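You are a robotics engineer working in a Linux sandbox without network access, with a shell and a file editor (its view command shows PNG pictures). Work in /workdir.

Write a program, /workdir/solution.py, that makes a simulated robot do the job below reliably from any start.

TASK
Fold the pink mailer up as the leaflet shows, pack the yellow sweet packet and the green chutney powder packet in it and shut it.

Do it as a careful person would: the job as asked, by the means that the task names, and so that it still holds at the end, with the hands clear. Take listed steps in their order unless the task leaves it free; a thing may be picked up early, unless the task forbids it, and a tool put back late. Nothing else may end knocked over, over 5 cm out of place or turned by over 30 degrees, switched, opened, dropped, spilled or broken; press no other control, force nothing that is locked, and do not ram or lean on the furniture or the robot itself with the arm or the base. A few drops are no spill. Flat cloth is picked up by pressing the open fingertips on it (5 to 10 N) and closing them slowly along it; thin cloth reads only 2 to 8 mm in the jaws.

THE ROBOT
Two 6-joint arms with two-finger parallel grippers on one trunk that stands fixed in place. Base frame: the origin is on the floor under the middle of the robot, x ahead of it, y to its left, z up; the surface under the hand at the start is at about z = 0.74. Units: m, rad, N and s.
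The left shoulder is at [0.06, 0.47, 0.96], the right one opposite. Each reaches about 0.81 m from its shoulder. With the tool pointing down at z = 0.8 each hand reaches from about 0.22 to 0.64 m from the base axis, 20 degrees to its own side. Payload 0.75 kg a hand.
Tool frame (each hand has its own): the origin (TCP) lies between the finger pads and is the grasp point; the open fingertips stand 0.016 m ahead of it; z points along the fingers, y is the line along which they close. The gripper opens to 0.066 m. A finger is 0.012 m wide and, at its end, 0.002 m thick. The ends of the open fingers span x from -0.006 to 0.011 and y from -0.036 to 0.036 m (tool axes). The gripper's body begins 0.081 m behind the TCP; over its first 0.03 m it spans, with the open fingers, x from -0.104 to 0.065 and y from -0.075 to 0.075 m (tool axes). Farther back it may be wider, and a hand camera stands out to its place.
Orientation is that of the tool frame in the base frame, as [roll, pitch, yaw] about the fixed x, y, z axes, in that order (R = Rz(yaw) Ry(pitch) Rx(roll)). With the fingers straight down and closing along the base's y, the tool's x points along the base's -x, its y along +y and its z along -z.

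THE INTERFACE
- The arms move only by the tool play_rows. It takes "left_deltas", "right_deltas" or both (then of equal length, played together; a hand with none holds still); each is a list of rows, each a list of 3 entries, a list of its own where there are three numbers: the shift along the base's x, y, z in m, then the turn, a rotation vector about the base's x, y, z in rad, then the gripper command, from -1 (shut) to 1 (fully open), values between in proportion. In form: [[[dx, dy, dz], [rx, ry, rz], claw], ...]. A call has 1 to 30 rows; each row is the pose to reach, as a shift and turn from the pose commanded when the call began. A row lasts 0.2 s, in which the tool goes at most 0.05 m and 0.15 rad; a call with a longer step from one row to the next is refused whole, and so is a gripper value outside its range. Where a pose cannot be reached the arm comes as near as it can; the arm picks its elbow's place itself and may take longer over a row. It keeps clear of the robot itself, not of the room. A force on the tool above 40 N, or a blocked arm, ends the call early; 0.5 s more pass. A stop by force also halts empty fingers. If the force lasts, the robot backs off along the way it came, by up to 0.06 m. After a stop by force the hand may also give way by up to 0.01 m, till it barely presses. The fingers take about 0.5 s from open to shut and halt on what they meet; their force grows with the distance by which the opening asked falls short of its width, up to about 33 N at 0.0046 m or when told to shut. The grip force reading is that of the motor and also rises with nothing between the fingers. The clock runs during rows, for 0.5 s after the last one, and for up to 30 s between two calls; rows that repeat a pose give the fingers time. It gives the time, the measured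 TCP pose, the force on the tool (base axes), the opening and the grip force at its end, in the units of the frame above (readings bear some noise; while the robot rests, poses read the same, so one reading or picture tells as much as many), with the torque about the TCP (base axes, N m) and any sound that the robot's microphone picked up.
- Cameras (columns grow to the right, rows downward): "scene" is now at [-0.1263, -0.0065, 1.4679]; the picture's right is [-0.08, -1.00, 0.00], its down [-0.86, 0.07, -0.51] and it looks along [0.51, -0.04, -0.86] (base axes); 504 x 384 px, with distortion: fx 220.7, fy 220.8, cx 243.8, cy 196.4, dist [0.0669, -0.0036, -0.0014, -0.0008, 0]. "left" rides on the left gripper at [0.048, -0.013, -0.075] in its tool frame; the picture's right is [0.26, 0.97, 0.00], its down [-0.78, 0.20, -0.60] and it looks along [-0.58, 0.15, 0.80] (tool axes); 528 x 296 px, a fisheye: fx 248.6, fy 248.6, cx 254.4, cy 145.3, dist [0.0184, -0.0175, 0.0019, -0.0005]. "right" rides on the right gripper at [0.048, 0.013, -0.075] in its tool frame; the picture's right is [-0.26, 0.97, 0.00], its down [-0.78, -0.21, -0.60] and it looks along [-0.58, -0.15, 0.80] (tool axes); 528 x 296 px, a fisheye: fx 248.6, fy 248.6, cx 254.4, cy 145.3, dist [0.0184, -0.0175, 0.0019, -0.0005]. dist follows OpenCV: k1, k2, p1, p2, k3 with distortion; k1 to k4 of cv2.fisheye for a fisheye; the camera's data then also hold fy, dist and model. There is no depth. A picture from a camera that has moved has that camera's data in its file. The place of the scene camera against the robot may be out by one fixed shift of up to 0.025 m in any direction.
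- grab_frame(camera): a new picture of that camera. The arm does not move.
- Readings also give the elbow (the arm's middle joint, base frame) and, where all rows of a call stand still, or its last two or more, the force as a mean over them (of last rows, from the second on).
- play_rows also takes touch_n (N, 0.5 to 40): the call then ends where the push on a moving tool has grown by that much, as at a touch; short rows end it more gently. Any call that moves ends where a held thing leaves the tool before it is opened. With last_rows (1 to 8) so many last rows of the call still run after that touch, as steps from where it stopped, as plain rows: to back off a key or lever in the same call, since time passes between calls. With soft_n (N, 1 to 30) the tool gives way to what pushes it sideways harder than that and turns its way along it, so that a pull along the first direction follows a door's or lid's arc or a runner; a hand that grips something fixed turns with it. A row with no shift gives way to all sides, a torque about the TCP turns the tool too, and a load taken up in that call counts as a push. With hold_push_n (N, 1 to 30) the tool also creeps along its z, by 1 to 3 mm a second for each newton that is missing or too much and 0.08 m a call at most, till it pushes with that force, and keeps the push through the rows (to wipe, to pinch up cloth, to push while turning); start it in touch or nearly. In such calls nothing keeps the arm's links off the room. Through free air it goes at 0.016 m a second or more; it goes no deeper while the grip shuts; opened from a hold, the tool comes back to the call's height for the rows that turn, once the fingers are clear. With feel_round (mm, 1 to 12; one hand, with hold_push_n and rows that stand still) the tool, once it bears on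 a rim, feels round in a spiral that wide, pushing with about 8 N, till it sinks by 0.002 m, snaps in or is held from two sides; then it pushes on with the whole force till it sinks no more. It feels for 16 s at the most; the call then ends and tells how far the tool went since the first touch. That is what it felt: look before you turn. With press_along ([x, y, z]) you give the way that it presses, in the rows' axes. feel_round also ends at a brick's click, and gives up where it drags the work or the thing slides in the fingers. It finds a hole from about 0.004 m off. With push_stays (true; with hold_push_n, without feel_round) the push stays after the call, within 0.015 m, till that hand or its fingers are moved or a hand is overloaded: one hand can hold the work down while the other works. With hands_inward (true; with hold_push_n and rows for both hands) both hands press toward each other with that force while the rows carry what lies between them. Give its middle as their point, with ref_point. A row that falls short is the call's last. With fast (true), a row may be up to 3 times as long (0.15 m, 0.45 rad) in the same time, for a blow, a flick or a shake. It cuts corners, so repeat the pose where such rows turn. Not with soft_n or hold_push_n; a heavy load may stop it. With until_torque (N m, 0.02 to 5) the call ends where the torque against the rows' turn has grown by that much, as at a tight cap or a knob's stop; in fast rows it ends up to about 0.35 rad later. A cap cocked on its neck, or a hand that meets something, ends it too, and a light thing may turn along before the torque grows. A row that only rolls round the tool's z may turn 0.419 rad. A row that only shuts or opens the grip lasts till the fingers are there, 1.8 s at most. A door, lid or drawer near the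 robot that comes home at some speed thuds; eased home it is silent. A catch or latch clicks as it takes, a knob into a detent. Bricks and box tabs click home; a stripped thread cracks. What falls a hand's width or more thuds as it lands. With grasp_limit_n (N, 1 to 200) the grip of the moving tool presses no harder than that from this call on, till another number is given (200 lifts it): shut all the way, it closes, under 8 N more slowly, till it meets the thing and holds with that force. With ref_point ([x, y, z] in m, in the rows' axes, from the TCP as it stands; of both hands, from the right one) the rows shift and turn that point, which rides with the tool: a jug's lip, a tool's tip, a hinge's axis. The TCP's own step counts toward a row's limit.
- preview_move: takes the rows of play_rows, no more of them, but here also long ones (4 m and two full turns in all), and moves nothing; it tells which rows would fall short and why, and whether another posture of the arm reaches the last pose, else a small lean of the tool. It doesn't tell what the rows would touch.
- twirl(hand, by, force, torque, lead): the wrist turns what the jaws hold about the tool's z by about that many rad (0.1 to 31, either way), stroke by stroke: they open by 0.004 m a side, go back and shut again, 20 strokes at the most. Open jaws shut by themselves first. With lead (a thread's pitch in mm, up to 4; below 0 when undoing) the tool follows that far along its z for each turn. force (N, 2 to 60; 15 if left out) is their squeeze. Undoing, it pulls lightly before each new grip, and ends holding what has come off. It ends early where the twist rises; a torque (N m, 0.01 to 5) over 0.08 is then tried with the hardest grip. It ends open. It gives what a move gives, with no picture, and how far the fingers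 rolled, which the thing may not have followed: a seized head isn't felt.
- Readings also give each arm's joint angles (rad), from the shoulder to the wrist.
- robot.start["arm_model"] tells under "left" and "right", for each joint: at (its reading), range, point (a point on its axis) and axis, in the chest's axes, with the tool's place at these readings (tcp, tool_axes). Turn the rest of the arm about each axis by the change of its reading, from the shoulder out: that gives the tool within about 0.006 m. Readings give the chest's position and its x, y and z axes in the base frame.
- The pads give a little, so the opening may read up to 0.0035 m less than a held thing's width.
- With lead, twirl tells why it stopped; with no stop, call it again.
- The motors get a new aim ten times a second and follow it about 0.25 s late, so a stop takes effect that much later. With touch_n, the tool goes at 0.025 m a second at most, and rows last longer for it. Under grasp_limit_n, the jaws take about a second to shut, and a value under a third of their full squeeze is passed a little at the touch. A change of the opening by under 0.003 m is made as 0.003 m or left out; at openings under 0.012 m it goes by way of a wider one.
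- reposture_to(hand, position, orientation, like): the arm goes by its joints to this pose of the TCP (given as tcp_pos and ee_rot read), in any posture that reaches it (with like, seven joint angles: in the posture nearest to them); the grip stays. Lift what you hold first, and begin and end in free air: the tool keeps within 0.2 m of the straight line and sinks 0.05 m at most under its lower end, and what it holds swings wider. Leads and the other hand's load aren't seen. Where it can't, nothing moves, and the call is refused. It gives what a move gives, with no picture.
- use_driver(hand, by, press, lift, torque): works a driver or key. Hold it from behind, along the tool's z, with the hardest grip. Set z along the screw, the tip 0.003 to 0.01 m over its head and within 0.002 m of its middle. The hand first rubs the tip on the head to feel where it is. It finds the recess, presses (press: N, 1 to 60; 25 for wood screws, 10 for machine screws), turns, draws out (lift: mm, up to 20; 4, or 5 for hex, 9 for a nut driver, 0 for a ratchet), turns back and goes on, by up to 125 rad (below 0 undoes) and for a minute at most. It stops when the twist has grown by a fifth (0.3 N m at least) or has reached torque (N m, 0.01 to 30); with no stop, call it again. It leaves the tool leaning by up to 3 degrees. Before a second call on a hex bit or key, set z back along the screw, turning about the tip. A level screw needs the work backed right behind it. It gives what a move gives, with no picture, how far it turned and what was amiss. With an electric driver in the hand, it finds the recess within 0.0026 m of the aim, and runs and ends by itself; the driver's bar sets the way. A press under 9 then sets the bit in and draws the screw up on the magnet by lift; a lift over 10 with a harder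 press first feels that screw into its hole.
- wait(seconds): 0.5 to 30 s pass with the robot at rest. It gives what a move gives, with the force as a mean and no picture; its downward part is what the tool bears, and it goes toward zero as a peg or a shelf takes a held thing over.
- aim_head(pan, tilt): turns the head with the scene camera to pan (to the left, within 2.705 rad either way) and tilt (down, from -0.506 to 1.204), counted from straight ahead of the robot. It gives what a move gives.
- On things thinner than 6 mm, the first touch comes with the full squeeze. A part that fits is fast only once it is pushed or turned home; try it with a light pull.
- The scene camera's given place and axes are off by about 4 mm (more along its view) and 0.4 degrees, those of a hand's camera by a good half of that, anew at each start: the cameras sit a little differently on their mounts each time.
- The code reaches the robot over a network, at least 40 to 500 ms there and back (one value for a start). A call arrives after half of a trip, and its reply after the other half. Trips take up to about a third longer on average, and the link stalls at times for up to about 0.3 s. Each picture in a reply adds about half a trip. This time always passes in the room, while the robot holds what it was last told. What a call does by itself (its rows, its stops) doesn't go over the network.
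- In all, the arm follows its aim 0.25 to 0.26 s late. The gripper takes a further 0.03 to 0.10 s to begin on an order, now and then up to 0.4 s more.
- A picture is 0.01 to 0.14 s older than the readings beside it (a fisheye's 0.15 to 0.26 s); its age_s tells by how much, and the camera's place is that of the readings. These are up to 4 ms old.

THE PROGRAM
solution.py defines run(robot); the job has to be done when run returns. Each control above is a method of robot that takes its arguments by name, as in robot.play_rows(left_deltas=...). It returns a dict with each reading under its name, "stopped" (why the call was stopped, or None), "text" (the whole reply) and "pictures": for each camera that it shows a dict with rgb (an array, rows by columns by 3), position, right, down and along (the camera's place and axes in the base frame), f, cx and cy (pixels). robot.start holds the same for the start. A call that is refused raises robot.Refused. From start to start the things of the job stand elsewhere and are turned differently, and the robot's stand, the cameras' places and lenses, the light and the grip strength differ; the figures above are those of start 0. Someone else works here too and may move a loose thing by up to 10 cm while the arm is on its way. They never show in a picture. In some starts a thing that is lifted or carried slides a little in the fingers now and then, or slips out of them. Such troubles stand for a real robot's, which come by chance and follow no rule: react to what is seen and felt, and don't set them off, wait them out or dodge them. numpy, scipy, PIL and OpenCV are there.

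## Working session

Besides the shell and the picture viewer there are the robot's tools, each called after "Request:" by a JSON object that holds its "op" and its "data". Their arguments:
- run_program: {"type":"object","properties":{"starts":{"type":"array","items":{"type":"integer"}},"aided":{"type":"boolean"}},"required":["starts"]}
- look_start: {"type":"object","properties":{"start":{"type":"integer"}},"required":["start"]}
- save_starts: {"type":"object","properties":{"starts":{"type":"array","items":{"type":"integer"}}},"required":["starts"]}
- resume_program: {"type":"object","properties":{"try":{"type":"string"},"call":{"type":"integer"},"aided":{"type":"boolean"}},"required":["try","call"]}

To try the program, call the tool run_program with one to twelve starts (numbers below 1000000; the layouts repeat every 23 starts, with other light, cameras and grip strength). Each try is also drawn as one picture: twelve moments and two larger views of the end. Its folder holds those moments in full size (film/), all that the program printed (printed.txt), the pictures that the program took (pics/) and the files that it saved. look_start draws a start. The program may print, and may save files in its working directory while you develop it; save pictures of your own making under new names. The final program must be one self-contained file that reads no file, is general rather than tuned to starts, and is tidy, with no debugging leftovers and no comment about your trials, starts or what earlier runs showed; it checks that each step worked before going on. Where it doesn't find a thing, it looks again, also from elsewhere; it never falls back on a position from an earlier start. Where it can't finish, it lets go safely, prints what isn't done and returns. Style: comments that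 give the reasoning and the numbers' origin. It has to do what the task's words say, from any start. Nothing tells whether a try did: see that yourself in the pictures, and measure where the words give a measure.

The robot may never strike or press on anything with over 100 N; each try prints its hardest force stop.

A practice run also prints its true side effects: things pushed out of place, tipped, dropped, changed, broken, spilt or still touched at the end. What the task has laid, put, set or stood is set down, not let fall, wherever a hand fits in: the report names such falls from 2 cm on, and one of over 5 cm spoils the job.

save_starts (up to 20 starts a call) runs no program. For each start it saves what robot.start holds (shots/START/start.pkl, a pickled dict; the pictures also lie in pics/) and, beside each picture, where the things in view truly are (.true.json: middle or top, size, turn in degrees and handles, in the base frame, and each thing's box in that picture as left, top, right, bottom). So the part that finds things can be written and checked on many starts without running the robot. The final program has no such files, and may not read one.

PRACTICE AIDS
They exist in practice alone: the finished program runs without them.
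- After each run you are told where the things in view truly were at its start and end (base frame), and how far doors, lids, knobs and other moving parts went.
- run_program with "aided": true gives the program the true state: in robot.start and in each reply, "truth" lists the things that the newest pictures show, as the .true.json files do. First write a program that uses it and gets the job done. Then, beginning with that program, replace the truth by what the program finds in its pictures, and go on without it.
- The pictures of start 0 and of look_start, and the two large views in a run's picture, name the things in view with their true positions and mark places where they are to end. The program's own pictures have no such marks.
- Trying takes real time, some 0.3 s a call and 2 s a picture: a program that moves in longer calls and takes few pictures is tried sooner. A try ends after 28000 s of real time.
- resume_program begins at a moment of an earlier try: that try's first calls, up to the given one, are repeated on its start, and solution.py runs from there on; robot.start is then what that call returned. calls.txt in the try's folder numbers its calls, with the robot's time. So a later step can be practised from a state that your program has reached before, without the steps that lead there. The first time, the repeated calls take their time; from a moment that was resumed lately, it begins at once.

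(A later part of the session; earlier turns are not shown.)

```bash
cd /workdir; cat src/i_body.py
```

```text
# ------------------------------------------------------------------------------------ the box's body

# A crease that is held at an angle for 10 s springs back to 0.6 of it. From there it can be opened by
# about 16 degrees and stays where it is left. So a wall that is to stand upright is bent to 153 degrees.
OVERBEND = 153
SETTING_TIME = 11


def fork(s, angle, radius, v, pitch=0, dip=0, gap=OPEN, push=0, follow=180):
    """A goal for open jaws that come from the side, the lower fingertip behind the back wall or the lid.

    `radius` counts from the back wall's crease. The tool turns with the wall up to the angle `follow`;
    it points toward the crease by `pitch` and toward the card's outside by `dip`.
    """
    wall = panel("back wall", angle)
    R = panel("back wall", min(angle, follow)).R @ turn(U, s * dip) @ swung(s, pitch, 90, 0)
    return tip(wall([WALL_U + radius, s * v, 0 if angle else 3.5]), R, gap, s, push * wall.R[:, 2])


def lift_lid(job, s):
    """Get a finger under the lid by way of its wing, and bend the back wall so far that both stay in the air."""
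    def wedging(angle, v, pitch, dip, push):
        return fork(s, angle, 121 - angle / 4, v, pitch, dip)._replace(force=push * (0.4 * UP - s * V))

    if job.angle("wing", s) + job.angle("back wall") < 7:
        holder = lean(-s, 25, -10, 170)
        job.fly({-s: [tip([170, -s * 45, 70], holder)], s: [tip([180, s * 140, 70], lean(s, 15), OPEN, s)]})
        job.hold(-s, 170, -s * 45, holder)
        job.scoop(s, 180, WING_V, 53.3, top=34, push=4.5)
    holder = lean(-s, 15, 4, 150)
    job.move({s: [tip([178, s * 145, 25], lean(s, 35), OPEN, s), tip([178, s * 145, 8], lean(s, 61), OPEN, s)],
              -s: [job.here(-s, 25 * UP), tip([-15, -s * 20, 30], holder)]}, rest=0)
    job.hold(-s, -15, -s * 20, holder)
    # The fingertip has to get to the wing's crease before it lifts, or only the wing would fold.
    stages = ((0, 140, 0, 29, 0), (0, 112, 0, 29, 0.5), (0, 88, 0, 29, 2), (8, 80, 0, 24, 2.8), (16, 72, 0, 17, 2.5),
              (24, 66, 5, 12, 1.5))
    job.move({s: [wedging(*stage) for stage in stages]}, step=8)
    raising = [fork(s, *at, 10) for at in ((36, 104, 62, 12), (55, 92, 62, 18), (72, 88, 66, 22), (85, 88, 66, 22))]
    job.move({s: raising}, step=12)
    job.wait(7)
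    job.move({s: [*raising[-2::-1], fork(s, 36, 125, 165, 18, 10)]}, step=20)
    job.move({-s: job.lift_off(-s, 50)}, rest=0)
    job.inspect({"back wall": 43, "lid": 0, "flap": 0, sided(s, "wing"): 12, sided(-s, "wing"): 0,
                 "left back ear": 0, "right back ear": 0})
    require(job.angle("back wall") > 30, "the lid has not stayed up")


def start_front_wall(job, s):
    """Get a finger under the front wall by way of its ear, and bend it enough to leave a gap below its edge."""
    def under(angle, v, dip, force=ZERO):
        point = [-WALL_U, s * v, CARD / 2] + polar(-U, 44, max(angle, 2.5))  # on the table, the tip would jam
        return tip(point, turn(V, 0.85 * angle) @ lean(s, 90 - dip), OPEN, s, force)

    holder = lean(-s, 37, 3, -150)
    job.fly({-s: [tip([-42, -s * 12, 60], holder)], s: [tip([-82, s * 143, 70], lean(s, 15), OPEN, s)]})
    job.hold(-s, -42, -s * 12, holder)
    if job.angle("front ear", s) + job.angle("front wall") < 7:
        job.scoop(s, -82, EAR_V, 50.3, top=34, push=4.2)
    job.move({s: [tip([-100, s * 148, 25], lean(s, 35), OPEN, s), tip([-100, s * 148, 8], lean(s, 61), OPEN, s),
                  under(0, 144, 29)]}, rest=0)
    job.move({s: [under(0, 95, 29)]}, step=8)
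    job.move({s: [under(8, 92, 27, 3 * UP), under(20, 91, 23, 3.5 * UP + U), under(32, 91, 20, 3.2 * UP + 1.8 * U)]},
             step=6)
    job.wait(4)
    job.move({s: [under(20, 91, 23), under(10, 94, 27), under(6, 150, 28)]}, step=15, rest=0)
    job.move({s: [tip([-96, s * 160, 70], lean(s, 30), OPEN, s)], -s: [job.here(-s, 25 * UP)]}, rest=0)
    job.angles.update({"front wall": 15, sided(s, "front ear"): 12, sided(-s, "front ear"): 0})


def fold_front_wall(job, s):
    """Hook a finger under the front wall's edge, raise it and overbend it."""
    def behind(angle, push=0, shift=ZERO):
        """Up to 75 degrees the edge rides on the finger's face; beyond, the fingertip pushes on the wall."""
        tilt, gap = np.interp(angle, (37, 80), (0, 22)), np.interp(angle, (33, 110), (50, 22))
        radius, depth = np.interp(angle, (14, 75, 90), (63, 60, 52)), np.interp(angle, (75, 90), (12, 0))
        point = panel("front wall", angle)([-WALL_U - radius, s * 38, 0]) - depth * UP
        return tip(point + shift, lean(s, tilt, -8, -90), gap, s, polar(-U, push, 90 + max(angle, 50)))

    keep_in_reach(job)
    if job.angle("front wall") < 10:
        start_front_wall(job, s)
    start, holder = min(job.angle("front wall"), 75), lean(-s, 37, 3, -150)
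    job.fly({-s: [tip([25, -s * 18, 28], holder)]})
    job.hold(-s, 25, -s * 18, holder, push=13)  # the bent ear will jack the blank up against this hand
    job.fly({s: [behind(start, 0, [-9, 0, 46])]})
    job.move({s: [behind(start, 0, [-7, 0, -1])]}, rest=0)
    job.move({s: [behind(start, 1), behind(start + 15, 2.8)]}, step=5)
    job.move({s: [behind(angle, max(3, angle / 31)) for angle in np.arange(start + 30, 126, 15)],
              -s: [job.here(-s, force=-13 * UP - 1.5 * U)]}, step=8)
    job.move({s: [behind(angle, angle / 31) for angle in (130, 140, OVERBEND)]}, step=5)
    job.settle(s)
    job.wait(SETTING_TIME)
    job.move({s: [behind(135, 2), behind(110), behind(90), behind(90, 0, -12 * U), behind(90, 0, [-12, 0, 42])]},
             step=12, rest=0)
    job.move({-s: job.lift_off(-s, 75)}, rest=0)
    job.inspect({"front wall": 90, "left front ear": -30, "right front ear": -30})
    require(job.angle("front wall") > 72, "the front wall has not stayed up")


def on_back_wall(s, angle, radius=54, v=72, push=0, off=0):
    """The tool swings as the wall goes over, to keep the gripper's body off the lid."""
    R = swung(s, *[np.interp(angle, (70, OVERBEND), ends) for ends in ((27, 22), (62, 38), (75, 65))])
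    return touch(panel("back wall", angle), WALL_U + radius, s * v, R, push, off)


def on_front_wall(s, angle, radius=55, v=70, push=0, off=0):
    return touch(panel("front wall", angle), -WALL_U - radius, s * v, lean(s, 35, 0, 60), push, off)


def fold_back_wall(job, s):
    """Raise the back wall with open jaws till a fingertip fits behind it, then overbend it with that."""
    def forking(angle, push=0):
        stages = (88, 76, 60, 56), (66, 68, 70, 72), (18, 20, 24, 25), (10, 8, 4, 0)
        return fork(s, angle, *[np.interp(angle, (28, 45, 65, 90), values) for values in stages], 54, push, 95)

    keep_in_reach(job)
    start = np.clip(job.angle("back wall") - 12, 28, 62)
    holder = lean(-s, 50, 0, 70)  # on the far side flap: the lid sweeps over all of the bottom
    job.fly({-s: [tip([0, -s * 160, 90], holder), tip([0, -s * 142, 40], holder)],
             s: [tip([-30, s * 190, 110], lean(s, 30), OPEN), fork(s, start, 110, 175, 18, 10, 54)]})
    job.hold(-s, 0, -s * 142, holder, push=17)
    job.move({s: [forking(max(angle, start)) for angle in (28, 45, 65, 90)]}, step=12)
    job.move({s: [forking(angle, 2.5) for angle in (105, 120, 130)]}, step=8)
    job.wait(3)
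    job.move({s: [*map(forking, (110, 90, 75, 62)), fork(s, 62, 90, 165, 25, 0, 54)]}, step=15, rest=0)
    job.move({s: [on_back_wall(s, 66, 70, 150, off=10), on_back_wall(s, 66, off=6)]}, rest=0)
    job.move({s: [on_back_wall(s, angle, push=(angle - 60) / 20) for angle in (75, 90, 105, 120, 130, 140)]}, step=8)
    job.move({s: [on_back_wall(s, OVERBEND, push=5)]}, step=5)
    job.settle(s)
    job.wait(SETTING_TIME)
    job.move({s: [*[on_back_wall(s, angle, push=max(0, angle - 110) / 15) for angle in (135, 120, 105, 90, 80)],
                  on_back_wall(s, 80, 70, 160, off=8)]}, step=15, rest=0)
    job.move({s: [job.here(s, 60 * UP + 30 * s * V)], -s: job.lift_off(-s, 50)}, rest=0)
    job.inspect({"back wall": 91, "left back ear": -25, "right back ear": -25})
    require(job.angle("back wall") > 72, "the back wall has not stayed up")


def ear_tool(s, end, angle):
    """The tool swings a little as it goes, to keep its body off the platform and off the lid."""
    if end == "back":
        return swung(s, np.interp(angle, (-30, 150), (5, -25)), 54, 8)
    return swung(s, np.interp(angle, (-30, 60), (8, -7)), 57, 81)


def between_ears(s):
    return tip([0, s * 170, 60], ear_tool(s, "back", 0))


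def fold_ear(job, s, end):
    """Get the shut fingertips behind an ear, which the wall's folding has bent back, sweep it in and overbend it."""
    name, wall, outward = sided(s, f"{end} ear"), job.angle(f"{end} wall"), U if end == "back" else -U

    def on_ear(angle, push=0, off=0):
        face = panel(name, wall if angle < 100 else min(wall, 86), angle)
        radius = np.interp(angle, (0, 60), (33, 38))
        return touch(face, (WALL_U + 22) * outward[0], s * (EAR_V + radius), ear_tool(s, end, angle), push, off)

    start = min(job.angle(name), 20)
    edge = panel(name, wall, start)((WALL_U + 25) * outward + s * 138 * V)
    R = ear_tool(s, end, start)
    behind = edge + 21 * outward  # any nearer, the fingers' taper would jam on the ear's edge
    job.move({s: [tip(behind + s * 30 * V + 15 * UP, R), tip(behind + s * 15 * V, R)]}, rest=0)
    job.move({s: [tip(behind - s * 14 * V, R)]}, step=10)
    job.move({s: [on_ear(angle, 1.4) for angle in np.linspace(start, 90, 7)]}, step=7)
    # In front, the fingers' taper bends the ear farther than their tips go.
    job.move({s: [on_ear(angle, 1.8) for angle in (105, 120, 135, 156 if end == "back" else 148)]}, step=8)
    job.wait(SETTING_TIME)
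    job.move({s: [*[on_ear(angle) for angle in (120, 100, 80, 70)], on_ear(70, off=40)]}, step=15, rest=0)
    job.move({s: [between_ears(s)]}, rest=0)
    job.angles.update({name: 88, f"{end} wall": 78})  # the push also leans the wall out


def right_front_wall(job, s):
    """Set the front wall upright, but no farther, or the inner walls would land on its edge."""
    if job.angle("front wall") > 88:
        R = on_front_wall(s, 90).pose.R
        way_in = [tip([-60, s * 150, 95], R), tip([-38, s * 92, 92], R), tip([-38, s * 64, 52], R)]
        job.move({s: way_in}, rest=0)
        job.move({s: [tip([-56, s * 64, 52], R, force=-0.6 * U)]}, step=5)
        job.move({s: way_in[::-1]}, rest=0)
    job.move({s: [on_front_wall(s, 72, v=v, off=16) for v in (150, 70)]}, rest=0)  # clear of the fingers' taper
    for angle, push in ((83, 0.3), (87.5, 0.5)):  # the first stage takes up the soft arm's overshoot
        job.move({s: [on_front_wall(s, angle, push=push)]}, step=4, rest=2)
        job.settle(s)
    job.move({s: [on_front_wall(s, 80, off=3), on_front_wall(s, 80, v=150, off=10)]}, rest=0)
    job.angles["front wall"] = 88


def fold_ears(job, s):
    """Fold in both ears of one side, and after the last ones set the front wall upright."""
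    keep_in_reach(job)
    holder = lean(-s, 18, -4, 160)
    job.fly({-s: [tip([-50, -s * 170, 100], lean(-s, 25, -8, 150)), tip([-20, -s * 25, 95], holder)],
             s: [tip([-40, s * 170, 100], lean(s, 25, 0, 90)), tip([-90, s * 175, 90], ear_tool(s, "front", 0))]})
    job.hold(-s, -14, -s * 20, holder)
    if job.angle("front ear", s) <= 60:
        fold_ear(job, s, "front")
    if job.angle("back ear", s) <= 60 and job.angle("back wall") > 83:
        # The ear of an upright wall would catch on the side flap with its lower edge: lean the wall back.
        R = swung(s, -18, 54, 8)
        job.move({s: [tip([25, s * 125, 50], R), tip([38, s * 76, 40], R)]}, rest=0)
        job.move({s: [tip([59, s * 76, 40], R, force=1.5 * U)]}, step=6)
        job.move({s: [tip([35, s * 76, 42], R), tip([20, s * 130, 55], R), between_ears(s)]}, rest=0)
        job.angles["back wall"] = 79
    if job.angle("back ear", s) <= 60:
        fold_ear(job, s, "back")
    last = job.angle("front ear", -s) > 60
    if last:
        right_front_wall(job, s)
    job.move({-s: [*job.lift_off(-s, 75), tip([-35, -s * 60, 110], holder)]}, rest=0)
    job.inspect({})
    require(min(job.angle("front ear", s), job.angle("back ear", s)) > 60, "an ear has not stayed in")
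    require(not last or 84 < job.angle("front wall") < 90.5, "the front wall leans")


def raise_side(job, s):
    """Scoop a side flap, get a finger under it and stand the outer wall up."""
    def under(angle, kink, radius=22, push=0):
        """Farther out, the fingertip would fold the inner wall instead and slide off its edge."""
        face = panel(sided(s, "inner wall"), angle, kink / 2, kink / 2)
        return tip(face([0, s * (INNER_V + radius), 0]), lean(s, 61), OPEN, s, push * face.R[:, 2])

    holder = lean(-s, 12, 0, 160)
    way_in = [tip([-40, -s * 140, 150], lean(-s, 20, 0, 140)), tip([-20, -s * 22, 135], holder)]
    job.fly({-s: way_in,
             s: [tip([-20, s * 190, 150], lean(s, 20, 0, 60), OPEN, s), tip([0, s * 226, 60], lean(s, 15), OPEN, s)]})
    job.hold(-s, -5, -s * 22, holder)
    job.scoop(s, 0, 157, EDGE_V - 157, top=56, push=3.5)
    way_down = (232, 35, 35), (230, 12, 61), (222, 5, 61)
    job.move({s: [tip([0, s * v, w], lean(s, tilt), OPEN, s) for v, w, tilt in way_down]}, rest=0)
    job.move({s: [under(0, 14)]}, step=8)
    job.move({s: [under(angle, 15 + angle / 8, push=0.8 + angle / 150) for angle in (8, 20, 32, 45, 60, 75, 85, 95)]},
             step=12)
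    job.wait(10)
    job.move({s: [under(80, 20), under(60, 15), under(42, 12), under(36, 12, 90)]}, step=20, rest=0)
    job.move({-s: [job.here(-s), *way_in[::-1]]}, rest=0)
    job.inspect({sided(s, "outer wall"): 52, sided(s, "wall top"): 10, sided(s, "inner wall"): 10})
    require(job.angle("outer wall", s) > 35, "the side has not stayed up")


def side_tool(s, tilt):
    return turn(U, -s * tilt) @ lean(s, 0, np.interp(tilt, (12, 33), (-25, 0)))  # upright, it would meet the lid


def rolling(s, outer, top, inner, radius, tilt, push=0, off=0):
    """A goal for the inner fingertip on the inner wall; once that points down, the outer one backs the outer wall."""
    face = panel(sided(s, "inner wall"), outer, top, inner)
    point = face([0, s * (INNER_V + radius), -off])
    gap = 48 if outer + top + inner < 190 else min(OPEN, (93 - s * point[1]) / cos(tilt))
    return tip(point, side_tool(s, tilt), gap, -s, push * face.R[:, 2])


def astride(s, w, gap, press=0, rows=1, v=EAR_V):
    """A goal for the jaws astride a finished side wall."""
    return tip([4, s * v, w], side_tool(s, 3), gap, force=-press * UP, rows=rows)


def before_rolling(s):
    return rolling(s, 48, 5, 10, 100, 45, off=45)


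def roll(job, sides, *stages, step=6):
    """A stage is the angles of a side's three creases, the fingertip's radius, the tool's tilt and its push."""
    job.move({s: [rolling(s, *stage) for stage in stages] for s in sides}, step=step)


def side_angles(sides, *angles):
    names = "outer wall", "wall top", "inner wall"
    return {sided(s, name): angle for s in sides for name, angle in zip(names, angles)}


def crease_sides(job):
    """Bend both inner walls over at once, so that the pushes cancel.

    Straight, they would catch on the wings of an upright lid, so this is done while the back wall still leans.
    """
    job.fly({s: [before_rolling(s)] for s in SIDES})
    roll(job, SIDES, (45, 5, 10, 18, 50, 0, 12), step=25)
    # The crease at the wall's top has to give most, or the tabs will miss their slots: push close to it.
    roll(job, SIDES, (52, 8, 15, 19, 50), (70, 10, 15, 17, 50, 0.5), (85, 12, 15, 14, 50, 1), (91, 18, 15, 12, 50, 2))
    roll(job, SIDES, (91, 35, 15, 12, 48, 4), (91, 55, 18, 12, 46, 4.2), (91, 72, 25, 12, 44, 4.2))
    job.wait(8)
    roll(job, SIDES, (90, 50, 28, 9, 46), (70, 38, 26, 9, 50), (45, 38, 26, 9, 50, 0, 8), step=12)
    job.move({s: [before_rolling(s)] for s in SIDES}, rest=0)
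    job.inspect(side_angles(SIDES, 52, 40, 28))
    for s in SIDES:
        require(job.angle("wall top", s) + job.angle("inner wall", s) > 30, "an inner wall has not stayed bent")


def right_back_wall(job, s):
    """Set the back wall upright: while it leans, its ears stand so high that the sides cannot close over them."""
    holder = lean(-s, 5, -10, 165)
    way_in = [tip([-40, -s * 140, 150], lean(-s, 20, 0, 140)), tip([-3, -s * 8, 135], holder)]
    way_round = [tip([0, s * 200, 70], lean(s, 48, 0, 70)), on_back_wall(s, 72, v=175, off=8)]
    job.fly({-s: way_in, s: way_round})
    job.hold(-s, -3, -s * 8, holder)
    job.move({s: [on_back_wall(s, 72, off=4)]})
    job.move({s: [on_back_wall(s, 82, push=0.5), on_back_wall(s, 88, push=0.8)]}, step=5, rest=2)
    job.settle(s)
    job.move({s: [on_back_wall(s, 76, off=3), *way_round[::-1]]}, rest=0)
    job.move({-s: [job.here(-s), *way_in[::-1]]}, rest=0)
    job.inspect({"back wall": 88})
    require(job.angle("back wall") > 83, "the back wall still leans")


def latch(job, s):
    """A light pinch that slides down the double wall draws its two tabs into their slots; tells if both clicked."""
    before = job.clicks
    for _ in range(3):
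        job.move({s: [astride(s, 14, 0)]}, rest=3, grasp_limit_n=7)
        job.move({s: [astride(s, 8, 0, 8, rows=4), astride(s, 8, 0, 8, rows=3), astride(s, 6, 0, 13, rows=4)]}, rest=3)
        job.move({s: [astride(s, 7, 18, rows=4)]}, rest=2)
        if job.clicks - before >= 2:
            return True
        job.move({s: [astride(s, 14, 18, rows=2)]})
    return False


def tip_over(job, sides):
    """Stand outer walls up, and bend their inner walls till these point down."""
    def backing(s, angle):
        face = panel(sided(s, "outer wall"), angle)
        return tip(face([0, s * (SIDE_V + 45), 0]), side_tool(s, 60), OPEN, s, max(0, angle - 52) / 20 * face.R[:, 2])

    if all(job.angle("wall top", s) + job.angle("inner wall", s) > 90 for s in sides):
        # They have been down before. The inner fingertip would pass over them, so the outer one raises the wall.
        job.move({s: [backing(s, angle) for angle in (30, 52, 70, 89)] for s in sides}, step=10)
        return
    roll(job, sides, (36, 40, 22, 10, 50, 0, 4), step=25)
    roll(job, sides, (52, 42, 22, 8, 50), (70, 47, 24, 8, 50, 1.5), (85, 51, 26, 7, 48, 3), (91, 58, 28, 7, 46, 4.5))
    roll(job, sides, (91, 75, 30, 9, 44, 4.5), (91, 95, 30, 13, 42, 4))
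    # The creases alone hold a hand 4 mm above its aim at most.
    require(all(job.arms[s].miss()[2] < 7 for s in sides), "an inner wall is caught")
    job.wait(4)


def roll_down(job, sides):
    """Roll inner walls down over the ears and get their tabs into the slots."""
    job.fly({s: [before_rolling(s) if s in sides else astride(s, 95, 26)] for s in SIDES})
    for s in set(SIDES) - set(sides):
        job.move({s: [astride(s, 14, 26), astride(s, 14, 0)]}, step=12, rest=3)  # this hand only holds the box
    tip_over(job, sides)
    roll(job, sides, (91, 93, 32, 28, 34, 3), (90, 92, 42, 40, 22, 2.5), (90, 90, 55, 50, 12, 2),
         (90, 88, 68, 53, 6, 2))
    job.wait(6)
    job.move({s: [astride(s, 14, 0, rows=4)] for s in sides}, rest=4)
    for s in sides:
        job.angles.update(side_angles([s], *((90, 80, 100) if latch(job, s) else (52, 57, 50))))
    # Drawn straight up, the fingers would take a wall along that has not caught: they leave the way it opens.
    way_out = (-1, 66, 16, 5, 32), (-8, 58, 44, 19, 45), (-8, 62, 62, 36, 52), (-5, 77, 78, 46, 52)
    job.move({s: [tip([u, s * v, w], side_tool(s, tilt), gap, -s, rows=3) for u, v, w, tilt, gap in way_out]
              for s in SIDES}, step=12, rest=0)
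    job.move({s: [before_rolling(s)] for s in SIDES}, rest=0, grasp_limit_n=200)
    job.inspect({})


def press_home(job, s):
    """A push on the wall's top takes the tabs all the way down; the fingertips lie across it, so as not to slip off."""
    def on_top(w, press=0):
        return tip([0, s * 84.5, w], lean(s, 0, -22, 90), force=-press * UP)

    job.fly({s: [on_top(100)]})
    job.move({s: [on_top(72)]}, step=12)
    job.move({s: [on_top(66), on_top(66, 17)]}, step=5, rest=5)
    job.move({s: job.lift_off(s, 35)}, rest=0)
    job.fly({s: [lookout(s)]})


def roll_sides(job):
    """Close both double walls."""
    def loose():
        return [s for s in SIDES if job.angle("outer wall", s) < 80]

    if loose():
        if job.angle("back wall") < 85:
            right_back_wall(job, 1 if job.place[1] > 0 else -1)
        roll_down(job, loose())
    require(not loose(), "the tabs have missed their slots")
    for s in SIDES:
        press_home(job, s)
    job.inspect(side_angles(SIDES, 90, 90, 90))
    require(not loose(), "a side has sprung open")
    job.boxed = True
```

```bash
cd /workdir; sed -n 232,403p runs/081_start104/log.txt | cut -c1-330
```

```text
== 11 crease the sides @295 t=738
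296 crease_sides:5 L(0,241,104) e(0,0,-0) F2 g49 R(0,-241,105) e(0,0,0) F1 g48 
297 crease_sides:6 L(0,176,41) e(0,0,-1) F3 g49 R(-1,-176,41) e(-1,0,-1) F3 g48 
298 crease_sides:8 L(-2,95,63) e(-2,-2,0) F6 g49 R(-2,-96,62) e(-2,1,-1) F6 g47 liw=31 lwt=9 rwt=17 riw=9 row=91 low=91 rbe=93 rfe=100 lfe=94 M=(384,3,1)
299 crease_sides:9 L(-1,87,48) e(-1,-2,-1) F6 g48 R(-1,-87,51) e(-1,2,2) F8 g49 lbe=96 liw=47 lwt=57 rwt=65 riw=15 low=90 rbe=100 rfe=98 lfe=91
300 wait 8 lbe=95 liw=45 lwt=62 rwt=71 riw=14 row=90 rbe=101 rfe=93
301 crease_sides:11 L(0,157,46) e(0,0,0) F2 g47 R(1,-158,47) e(1,0,1) F3 g48 lbe=91 liw=24 lwt=34 rwt=40 riw=6 row=52 low=51 rbe=88 M=(386,3,1)
302 crease_sides:12 L(1,241,104) e(1,1,-0) F3 g47 R(2,-241,105) e(2,0,0) F3 g48 
303 inspect:3 L(-10,215,150) e(0,0,-0) F2 g65 R(-10,-215,150) e(0,0,0) F2 g65 
307 LOOK (386.5,2.0,1.0) err(0.6,-0.9,-0.3) bw76 l-0 f2 lw11 rw0 lbe93 rbe88 fw84 rfe99/93 lfe97/91 row52 rwt33/40 riw13/6 low49 lwt40/34 liw19/24 mis 9/20461 8/20295 128/6594 0.3s 
== 12 roll the sides in @307 t=773
308 right_back_wall:5 L(86,175,48) e(1,0,-1) F4 g0 R(-5,-8,136) e(-2,0,1) F4 g0 bw=76
309 hold:2 R(-3,-7,16) e(0,1,2) F2 g0 
310 hold:3 R(-4,-8,1) e(-1,0,-1) F22 g0 
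311 LOOK (385.9,2.7,0.7) err(-0.0,-0.3,-0.6) bw75 l3 f-1 lw13 rw-5/0 lbe94 rbe88 fw84 rfe99/93 lfe97/91 row51 rwt39 riw7 low47/51 lwt51/34 liw16/24 mis 104/4618 0.2s 
312 right_back_wall:7 L(80,70,50) e(-2,-2,-0) F4 g0 R(-3,-9,1) e(-1,-1,-1) F21 g0 
313 right_back_wall:8 L(61,71,55) e(-1,-1,-0) F7 g0 R(-3,-9,1) e(-1,0,-1) F21 g0 lw=8 low=50 bw=88
314 settle:14 L(60,72,55) e(-1,0,-1) F4 g0 R(-3,-9,1) e(-1,-1,-1) F21 g0 bw=89
315 settle:14 L(60,71,55) e(-1,-1,-0) F2 g0 R(-3,-9,1) e(-1,-1,-1) F22 g0 
316 settle:14 L(60,72,55) e(-1,0,0) F1 g0 R(-3,-9,1) e(-1,-1,-1) F21 g0 
317 settle:14 L(61,72,55) e(-1,0,-0) F2 g0 R(-3,-9,1) e(-1,-1,-1) F21 g0 lw=9 bw=88
318 right_back_wall:10 L(1,200,70) e(1,0,-0) F4 g0 R(-3,-9,1) e(-1,0,-1) F21 g0 
319 right_back_wall:11 R(-38,-140,151) e(2,0,1) F4 g0 lw=10 M=(385,2,1)
320 inspect:3 L(-9,214,151) e(1,-1,1) F2 g66 R(-8,-216,151) e(2,-1,1) F4 g66 
324 LOOK (386.2,1.3,1.0) err(1.3,-0.7,-0.3) bw88 l0 f1 lw10 rw0 lbe103/91 rbe92/88 fw84 rfe99/93 lfe98/91 row52 rwt42 riw3 low47/50 lwt50/34 liw8/24 mis 25/17916 10/18971 213/5986 1.4s 
325 roll_down:2 L(0,241,104) e(0,0,-0) F1 g48 R(1,-241,105) e(1,-1,0) F2 g48 
326 tip_over:10 L(1,163,36) e(1,1,-1) F3 g48 R(-1,-163,37) e(-1,0,-0) F4 g48 
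327 tip_over:11 L(0,93,51) e(0,-1,-1) F6 g49 R(-2,-95,50) e(-2,-2,-2) F8 g48 liw=31 lwt=55 rwt=69 riw=7 row=90 low=89 rbe=90 M=(385,1,1)
328 tip_over:12 L(5,85,47) e(5,3,-1) F5 g30 R(4,-85,51) e(4,-2,3) F11 g29 lbe=90 liw=36 lwt=92 rwt=96 riw=13 low=88 lfe=89 M=(389,2,2)
329 wait 4 rwt=99 rfe=92
330 roll_down:6 L(3,80,15) e(3,3,0) F3 g32 R(3,-80,18) e(3,-3,3) F3 g33 lbe=89 liw=62 lwt=98 riw=60 low=89 rfe=90 fw=87
331 wait 6 
332 roll_down:9 L(5,84,17) e(1,-3,3) F4 g9 R(5,-83,19) e(1,4,5) F8 g19 lbe=90 liw=109 lwt=72 rwt=82 riw=85 row=89 low=90 rbe=89 rfe=89 bw=87 lfe=90 M=(391,0,2)
333 latch:4 L(5,84,17) e(1,-3,3) F5 g9 liw=108 riw=86
  >> heard: click, click
334 latch:5 L(5,84,5) e(1,-3,-1) F12 g9 liw=100 lwt=81 rwt=76 riw=95
335 latch:6 L(5,88,7) e(1,1,0) F2 g18 liw=98 rwt=73 riw=100 rbe=90 rfe=90 M=(392,1,2)
336 latch:4 R(6,-85,19) e(2,3,5) F5 g14 rwt=72 riw=102
337 latch:5 R(6,-84,8) e(2,4,2) F11 g15 row=90 M=(393,2,2)
338 latch:6 R(7,-86,10) e(3,2,3) F5 g18 bw=88 fw=88 M=(393,0,2)
339 latch:9 R(6,-87,15) e(2,0,1) F5 g19 
340 latch:4 R(6,-87,16) e(2,1,2) F3 g14 lwt=82 M=(393,-1,2)
341 latch:5 R(6,-86,7) e(2,1,1) F12 g15 rwt=71 riw=103
342 latch:6 R(6,-87,9) e(2,1,2) F3 g18 
343 latch:9 R(6,-86,16) e(2,2,2) F4 g18 
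344 latch:4 R(5,-87,16) e(1,1,2) F3 g14 M=(392,-1,2)
345 latch:5 R(6,-86,7) e(2,1,1) F11 g15 riw=104
346 latch:6 R(6,-86,9) e(2,2,2) F4 g18 
347 latch:9 R(7,-87,15) e(3,0,1) F5 g18 
348 roll_down:14 L(-4,95,59) e(1,0,0) F3 g51 R(-4,-96,60) e(1,-1,1) F4 g51 liw=97
349 roll_down:16 L(2,240,104) e(2,0,-0) F3 g48 R(2,-242,105) e(2,-1,0) F3 g48 
350 inspect:3 L(-9,215,150) e(1,0,0) F3 g65 R(-11,-216,150) e(-1,-1,0) F2 g65 
354 LOOK (393.7,-1.1,1.8) err(1.7,-0.1,-0.1) bw87 l1 f1 lw11 rw1 lbe103/90 rbe92 fw87 rfe99/90 lfe96/90 row88 rwt78/71 riw49/104 low88 lwt78/82 liw100 mis 2/15317 6/17150 188/5281 3.1s 
355 press_home:5 L(-3,82,101) e(-3,-2,1) F3 g0 
356 press_home:6 L(-1,83,73) e(-1,-2,1) F2 g0 
357 press_home:7 L(-2,84,65) e(-2,0,-1) F17 g0 liw=90 lwt=90 M=(392,0,2) tilt=1
358 press_home:8 L(-1,83,101) e(-1,-2,0) F2 g0 M=(392,1,2)
359 press_home:9 L(-8,216,150) e(2,1,-0) F3 g66 riw=103
360 press_home:5 R(-2,-84,100) e(-2,0,0) F4 g0 
361 press_home:6 R(0,-84,73) e(0,1,1) F2 g0 
362 press_home:7 R(0,-85,66) e(0,-1,0) F21 g0 rwt=72 riw=102 row=89
363 press_home:8 R(-2,-85,101) e(-2,0,0) F3 g0 M=(391,0,2)
364 press_home:9 R(-9,-215,151) e(1,0,1) F3 g66 
365 inspect:3 L(-9,215,150) e(1,0,0) F3 g66 R(-10,-214,151) e(0,1,1) F5 g66 
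369 LOOK (392.1,-0.6,1.4) err(1.2,-0.6,-0.4) bw88 l0 f1 lw11 rw0 lbe103/90 rbe92 fw87 rfe99/90 lfe95/90 row88 rwt78/72 riw90/102 low88 lwt80/90 liw90 mis 7/15349 3/16256 189/5276 1.4s 
== 13 pack the left packet @369 t=925
370 pick:3 L(615,308,76) e(0,0,1) F5 g66 
373 pick:11 L(589,308,29) e(0,-1,-1) F4 g66 
375 pick:17 L(589,308,5) e(0,-1,0) F2 g66 
376 grip:1 L(590,308,4) e(1,-1,-0) F2 g52 Y=(588,311,-180,11,0)
377 fetch:12 L(588,308,34) e(-1,-1,-1) F3 g52 Y=(587,311,179,40,0)
378 fetch:17 L(-25,264,33) e(0,-1,-2) F4 g52 Y=(358,265,-179,40,0)
379 LOOK (391.3,-0.6,1.4) err(0.4,-0.6,-0.4) bw88 l1 f1 lw12 rw1 lbe103/90 rbe92 fw82/88 rfe99/90 lfe94/90 row89 rwt78/72 riw90/102 low89 lwt80/90 liw90 mis 182/5279 0.1s 
380 fetch:22 L(-1,29,99) e(-1,0,-1) F5 g52 Y=(388,31,-179,106,0)
SEAT 0.5
382 lay_in:6 L(7,29,7) e(-4,0,0) F7 g52 M=(392,0,2) Y=(396,30,-179,14,0)
383 let_go:3 L(8,28,6) e(-3,-1,-1) F4 g56 M=(391,0,1) Y=(396,31,-179,14,0)
384 let_go:5 L(12,26,44) e(1,-3,3) F3 g56 M=(391,1,1) Y=(395,31,-180,14,0)
385 lay_in:8 L(-4,27,76) e(-1,-2,1) F5 g56 
386 stowed:6 L(-4,27,111) e(-1,-2,1) F1 g66 
389 LOOK (391.3,-0.2,0.9) err(0.4,-1.2,0.2) bw88 l1 f0 lw14/10 rw0 lbe103/90 rbe92 fw86 rfe99/90 lfe94/90 row89 rwt78/72 riw90/102 low88 lwt80/90 liw90 mis 646/36507 262/2741 2.0s 
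STOWED True (396.0,31.0,0.0)
390 pack:13 L(-14,149,121) e(1,-1,1) F4 g66 
391 inspect:3 L(-9,215,150) e(1,0,0) F4 g66 R(-10,-215,151) e(0,0,1) F4 g66 
395 LOOK (391.8,0.6,0.9) err(0.8,-0.4,0.2) bw87 l1 f1 lw11 rw1 lbe102/90 rbe92 fw87 rfe99/90 lfe94/90 row89 rwt74 riw90/102 low88 lwt78/90 liw90 mis 195/15010 104/14897 281/4834 1.6s 
== 14 pack the right packet @395 t=973
396 pick:3 R(614,-230,76) e(-1,-2,1) F7 g66 
399 pick:11 R(591,-229,27) e(0,0,1) F7 g66 
401 pick:17 R(590,-229,5) e(-1,0,1) F2 g66 
402 grip:1 R(590,-230,5) e(-1,-1,0) F2 g47 
403 fetch:12 R(590,-228,34) e(-1,1,-1) F3 g47 G=(592,-229,-180,38,0)
404 fetch:17 R(-24,-264,36) e(1,1,1) F4 g47 G=(374,-265,-179,39,1)
405 LOOK (391.2,0.5,0.9) err(0.2,-0.5,0.2) bw87 l1 f1 lw12 rw1 lbe102/90 rbe92 fw85 rfe99/90 lfe94/90 row89 rwt74 riw90/102 low88 lwt78/90 liw90 mis 290/4833 0.2s G=(373,-266,-179,39,1)
406 fetch:22 R(-2,-31,100) e(-2,-2,0) F5 g47 G=(390,-32,-179,105,1)
SEAT 3.5
408 lay_in:6 R(6,-30,7) e(-2,-1,1) F7 g47 G=(397,-31,-179,12,0)
409 let_go:3 R(5,-31,7) e(-2,-2,1) F2 g50 riw=101
410 let_go:5 R(7,-30,41) e(0,-1,-0) F2 g53 M=(391,0,1) Y=(395,30,-179,14,0) G=(397,-32,-179,12,0)
411 lay_in:8 R(-3,-28,76) e(0,1,1) F6 g53 
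412 stowed:6 R(-4,-30,110) e(-1,-1,0) F2 g66 
415 LOOK (390.3,0.0,1.2) err(-0.6,0.0,-0.1) bw87 l2 f-0 lw10 rw1 lbe102/90 rbe92 fw87 rfe99/90 lfe94/90 row89 rwt74 riw90/101 low88 lwt78/90 liw90 mis 420/31139 86/2420 0.2s 
STOWED True (397.3,-31.4,1.7)
416 pack:13 R(-13,-150,122) e(2,0,2) F4 g66 
417 inspect:3 L(-9,215,150) e(1,0,0) F3 g66 R(-9,-216,151) e(1,-1,1) F4 g66 
421 LOOK (391.4,-0.5,1.2) err(0.5,-0.5,-0.1) bw87 l1 f1 lw11 rw1 lbe102/90 rbe92 fw87 rfe99/90 lfe94/90 row88 rwt74 riw90/101 low88 lwt76/90 liw90 mis 122/13836 76/14923 292/4462 2.0s 
== 15 bend the flap @421 t=1020
422 bend_flap:11 L(56,149,209) e(0,-1,-0) F4 g39 R(55,-151,209) e(-1,-1,-0) F4 g40 
423 bend_flap:12 L(56,59,209) e(0,0,0) F3 g39 R(55,-58,209) e(-1,1,0) F5 g40 
424 bend_flap:13 L(57,58,209) e(1,-1,0) F3 g2 R(56,-57,208) e(0,2,-0) F5 g2 l=2 M=(390,0,1) Y=(395,30,-180,14,0)
425 bend_flap:15 L(23,58,164) e(0,-1,-2) F3 g2 R(23,-58,164) e(1,1,-2) F6 g2 lw=5 l=5 f=100 M=(396,-1,1) Y=(400,29,-179,14,0) G=(402,-33,-179,12,0)
426 wait 8 rwt=56 riw=60 rbe=88 G=(402,-21,-179,12,0)
427 bend_flap:17 L(26,150,190) e(1,0,-0) F4 g24 R(27,-150,190) e(2,0,-0) F4 g24 lw=10 row=52 l=1 f=59
428 inspect:3 L(-9,213,151) e(1,-2,1) F2 g64 R(-11,-214,151) e(-1,1,1) F3 g64 rfe=89
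432 LOOK (396.3,-1.3,1.1) err(0.4,-0.3,-0.2) bw89 l1 f60 lw10 rw1 lbe102/90 rbe92/88 fw87 rfe99/89 lfe92 row72/52 rwt80/56 riw90/60 low88 lwt74/90 liw90 mis 104/12090 136/14009 749/3819 1.6s 
== 16 shut the lid @432 t=1061
433 enter_wings:4 L(40,150,194) e(0,-1,-0) F3 g40 R(52,-143,166) e(-1,1,-0) F3 g39 
434 enter_wings:5 L(47,120,138) e(0,0,1) F4 g40 R(54,-113,109) e(-1,0,-0) F4 g39 
435 enter_wings:6 L(48,119,138) e(1,-1,1) F2 g2 R(54,-112,109) e(-1,0,-0) F4 g2 l=2 M=(395,-1,1) Y=(400,29,-180,14,0) G=(402,-21,-180,12,0)
436 enter_wings:9 L(15,76,139) e(0,-2,1) F5 g2 R(22,-78,110) e(-2,0,0) F5 g2 lw=92 rwt=57 rw=91 l=0 f=58 M=(391,0,-0) Y=(396,30,179,14,0) G=(397,-20,179,12,0)
437 enter_wings:11 L(-10,74,117) e(13,-3,24) F18 g2 R(9,-76,95) e(7,2,17) F14 g2 lw=93 rwt=13 riw=106 row=57 rbe=90 rfe=91 rw=95 l=21 f=57 M=(395,-1,0) Y=(399,29,-180,14,0) G=(401,-21,-180,12,0)
438 tuck_flap:20 L(-11,75,117) e(12,-5,25) F20 g2 R(2,-79,81) e(0,1,4) F2 g12 lw=90 rwt=18 riw=102 rbe=91 rfe=93 M=(393,-2,-0) Y=(398,28,179,14,0) G=(399,-22,-180,12,0)
439 tuck_flap:22 L(-12,74,116) e(11,-6,24) F19 g2 R(-52,-116,147) e(0,1,2) F4 g12 rwt=19 riw=100 rfe=97 rw=96 fw=89 l=22 M=(391,-3,-2) Y=(396,26,178,14,0) G=(396,-24,178,12,0)
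440 tuck_flap:23 L(-12,74,115) e(11,-6,23) F18 g2 R(-55,0,180) e(-2,0,1) F5 g0 riw=98 rfe=101 rw=98 bw=91 fw=90
441 tuck_flap:24 L(-12,74,115) e(11,-6,23) F17 g2 R(-49,-1,146) e(1,-1,-1) F2 g0 riw=97 rfe=102
442 tuck_flap:25 L(-23,80,90) e(0,0,-2) F1 g10 R(-49,-1,146) e(1,-1,-1) F2 g0 lw=52 riw=74 rfe=94 rw=58 l=8
443 tuck_flap:26 L(-83,123,125) e(1,0,-1) F4 g11 R(-49,-1,146) e(1,-1,-1) F1 g0 
444 tuck_flap:27 L(30,130,140) e(0,0,0) F3 g66 R(-49,-2,146) e(1,-2,-1) F2 g0 
446 LOOK (390.5,-3.7,-1.8) err(-0.5,-0.7,-0.2) bw83/91 l40/8 f60 lw88/52 rw88/58 lbe102/90 rbe92 fw90 rfe99/94 lfe90 row53/57 rwt60/19 riw90/74 low89 lwt74/90 liw90 mis 1408/11912 48/1420 0.2s 
447 tuck_flap:30 L(63,36,95) e(2,2,0) F6 g65 R(-48,1,146) e(1,-2,-1) F1 g0 riw=73 rfe=93 rw=57 l=11 M=(384,-11,-0) Y=(390,20,178,14,0) G=(389,-31,179,12,0)
448 tuck_flap:31 L(48,3,85) e(4,2,1) F5 g65 R(-48,1,146) e(1,-2,-1) F2 g0 l=12 M=(368,-10,3) Y=(373,21,-178,14,0) G=(375,-30,-177,12,0)
449 tuck_flap:32 L(34,-2,76) e(-5,-2,-4) F7 g65 R(-53,-3,110) e(3,-3,-0) F2 g0 l=9 f=56 M=(345,-12,4) Y=(350,19,-177,14,0) G=(354,-32,-176,12,0)
450 tuck_flap:33 L(35,-1,78) e(-2,-1,-1) F9 g65 R(-39,-3,96) e(5,-3,2) F7 g0 riw=72 l=-2 f=80 M=(339,-14,6) Y=(342,18,-174,14,0) G=(348,-33,-173,12,0)
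451 settle:14 L(35,-1,78) e(-2,-1,-1) F7 g65 R(-38,-2,94) e(6,-2,0) F5 g0 riw=71 bw=90 f=83 M=(338,-13,6) Y=(341,18,-175,14,0) G=(347,-33,-174,12,0)
452 settle:14 L(35,-1,78) e(-2,-1,-1) F7 g65 R(-40,-2,95) e(4,-2,1) F3 g0 l=-1 f=81
453 settle:14 L(35,-2,78) e(-2,-2,-1) F2 g65 R(-42,-3,93) e(2,-3,-1) F7 g0 l=0 f=82
454 settle:14 L(35,-2,79) e(-2,-2,-1) F4 g66 R(-43,-1,94) e(1,-1,-0) F2 g0 l=1 f=81 G=(347,-32,-174,12,0)
455 tuck_flap:35 L(36,1,79) e(2,1,3) F5 g65 R(-47,1,78) e(1,1,1) F2 g0 l=3 f=96 Y=(341,19,-175,14,0) G=(347,-32,-173,12,0)
456 tuck_flap:36 L(36,1,76) e(4,1,2) F5 g65 R(-51,1,69) e(0,1,2) F4 g0 l=6 f=101
457 tuck_flap:37 L(39,6,68) e(9,6,-3) F6 g66 R(-85,-29,102) e(0,1,2) F5 g0 rwt=47 f=59
458 tuck_flap:39 L(37,10,52) e(10,10,-10) F5 g65 riw=70 bw=91 l=7 M=(331,-14,9) Y=(332,18,-171,14,0) G=(342,-32,-170,12,0)
459 wait 12 M=(331,-14,10) G=(341,-32,-170,12,0)
460 tuck_flap:41 L(21,171,139) e(1,1,-1) F3 g66 row=54 M=(328,-14,11) Y=(329,18,-170,14,0) G=(340,-32,-169,12,0)
461 inspect:3 L(-9,214,150) e(1,-1,0) F4 g66 R(-8,-217,151) e(2,-2,1) F4 g65 rwt=48 riw=69 row=53 rw=44 l=4 M=(329,-16,12) Y=(329,16,-169,14,0) G=(341,-34,-168,12,0)
465 LOOK (388.3,-4.0,12.5) err(59.3,12.1,0.3) bw61/91 l113/4 f90/59 lw88/52 rw88/44 lbe102/90 rbe92 fw-2/90 rfe96 lfe81/90 row52 rwt67/48 riw90/69 low87 lwt77/90 liw90 mis 9086/6986 4836/9281 354/3038 6.0s 
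PRINT Trying to shut the lid: the mailer's shape is unclear.
466 relax:5 L(46,210,149) e(0,0,0) F2 g66 R(-60,-207,151) e(0,0,0) F1 g65 
467 withdraw:7 L(61,247,205) e(0,-1,-1) F2 g66 
468 withdraw:9 L(-10,213,151) e(0,-2,1) F2 g66 
469 withdraw:7 R(-66,-248,209) e(-1,-1,1) F2 g65 
470 withdraw:9 R(-12,-215,151) e(-2,0,1) F4 g65 
471 step_aside:3 L(2,413,250) e(1,0,0) F2 g66 R(-170,-367,252) e(1,0,2) F3 g65 
473 inspect:3 L(-8,216,150) e(2,1,-0) F1 g66 R(-12,-215,150) e(-2,0,0) F4 g65 
477 LOOK (389.4,-2.5,12.3) err(60.5,13.7,0.1) bw64/91 l105/4 f90/59 lw78/52 rw88/44 lbe102/90 rbe92 fw-4/90 rfe71/93 lfe83/90 row52 rwt62/48 riw90/69 low86/90 lwt77/90 liw90 mis 7959/7172 8556/7545 294/3139 4.9s 
PRINT Trying to shut the lid: the mailer's shape is unclear.
478 relax:5 L(-12,214,150) e(-2,-1,0) F2 g66 R(-12,-216,150) e(0,0,0) F0 g65 
479 step_aside:3 L(0,413,250) e(2,0,0) F2 g66 R(-171,-370,252) e(1,0,2) F4 g65 
481 inspect:3 L(-9,215,150) e(1,0,-0) F2 g66 R(-11,-216,150) e(-1,-1,0) F5 g65 
485 LOOK (389.6,-2.5,12.4) err(60.6,13.7,0.1) bw64/91 l104/4 f90/59 lw78/52 rw88/44 lbe102/90 rbe92 fw-4/90 rfe33/93 lfe83/90 row51 rwt63/48 riw90/69 low86/90 lwt77/90 liw90 mis 8020/7019 8759/7504 215/3246 6.6s 
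PRINT Trying to shut the lid: the mailer's shape is unclear.
486 relax:5 L(-8,214,150) e(0,-1,1) F1 g66 R(-12,-215,150) e(0,0,0) F1 g65 
487 step_aside:3 L(-1,411,250) e(1,-1,0) F2 g66 R(-171,-369,251) e(2,0,1) F2 g65 
489 inspect:3 L(-9,215,149) e(1,0,-1) F2 g66 R(-10,-215,150) e(0,0,-0) F4 g65 
493 LOOK (390.3,-3.2,12.3) err(61.3,13.0,0.0) bw64/91 l103/4 f90/59 lw77/52 rw88/44 lbe102/90 rbe92 fw-4/90 rfe33/93 lfe81/90 row53 rwt62/48 riw90/69 low87 lwt77/90 liw90 mis 7927/7077 8996/7357 210/3253 5.9s 
PRINT Trying to shut the lid: the mailer's shape is unclear.
494 relax:5 L(-10,216,149) e(0,0,-0) F0 g66 R(-11,-213,150) e(-1,0,0) F1 g65 
495 step_aside:3 L(-2,412,250) e(0,-1,-0) F2 g66 R(-171,-369,252) e(2,0,2) F2 g65 
497 inspect:3 L(-9,215,150) e(1,0,-0) F1 g66 R(-11,-215,150) e(-1,0,-0) F3 g65 
501 LOOK (390.5,-3.5,12.6) err(61.6,12.6,0.3) bw67/91 l99/4 f90/59 lw76/52 rw88/44 lbe102/90 rbe92 fw-6/90 rfe22/93 lfe81/90 row52 rwt59/48 riw90/69 low87 lwt77/90 liw90 mis 7966/6945 8891/7240 206/3254 5.9s 
PRINT Trying to shut the lid: the mailer's shape is unclear.
502 relax:5 L(-8,215,149) e(0,0,-0) F1 g66 R(-13,-215,150) e(0,0,-0) F0 g65 
FAILED gave up
PRINT FAILED 16 shut the lid gave up
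```

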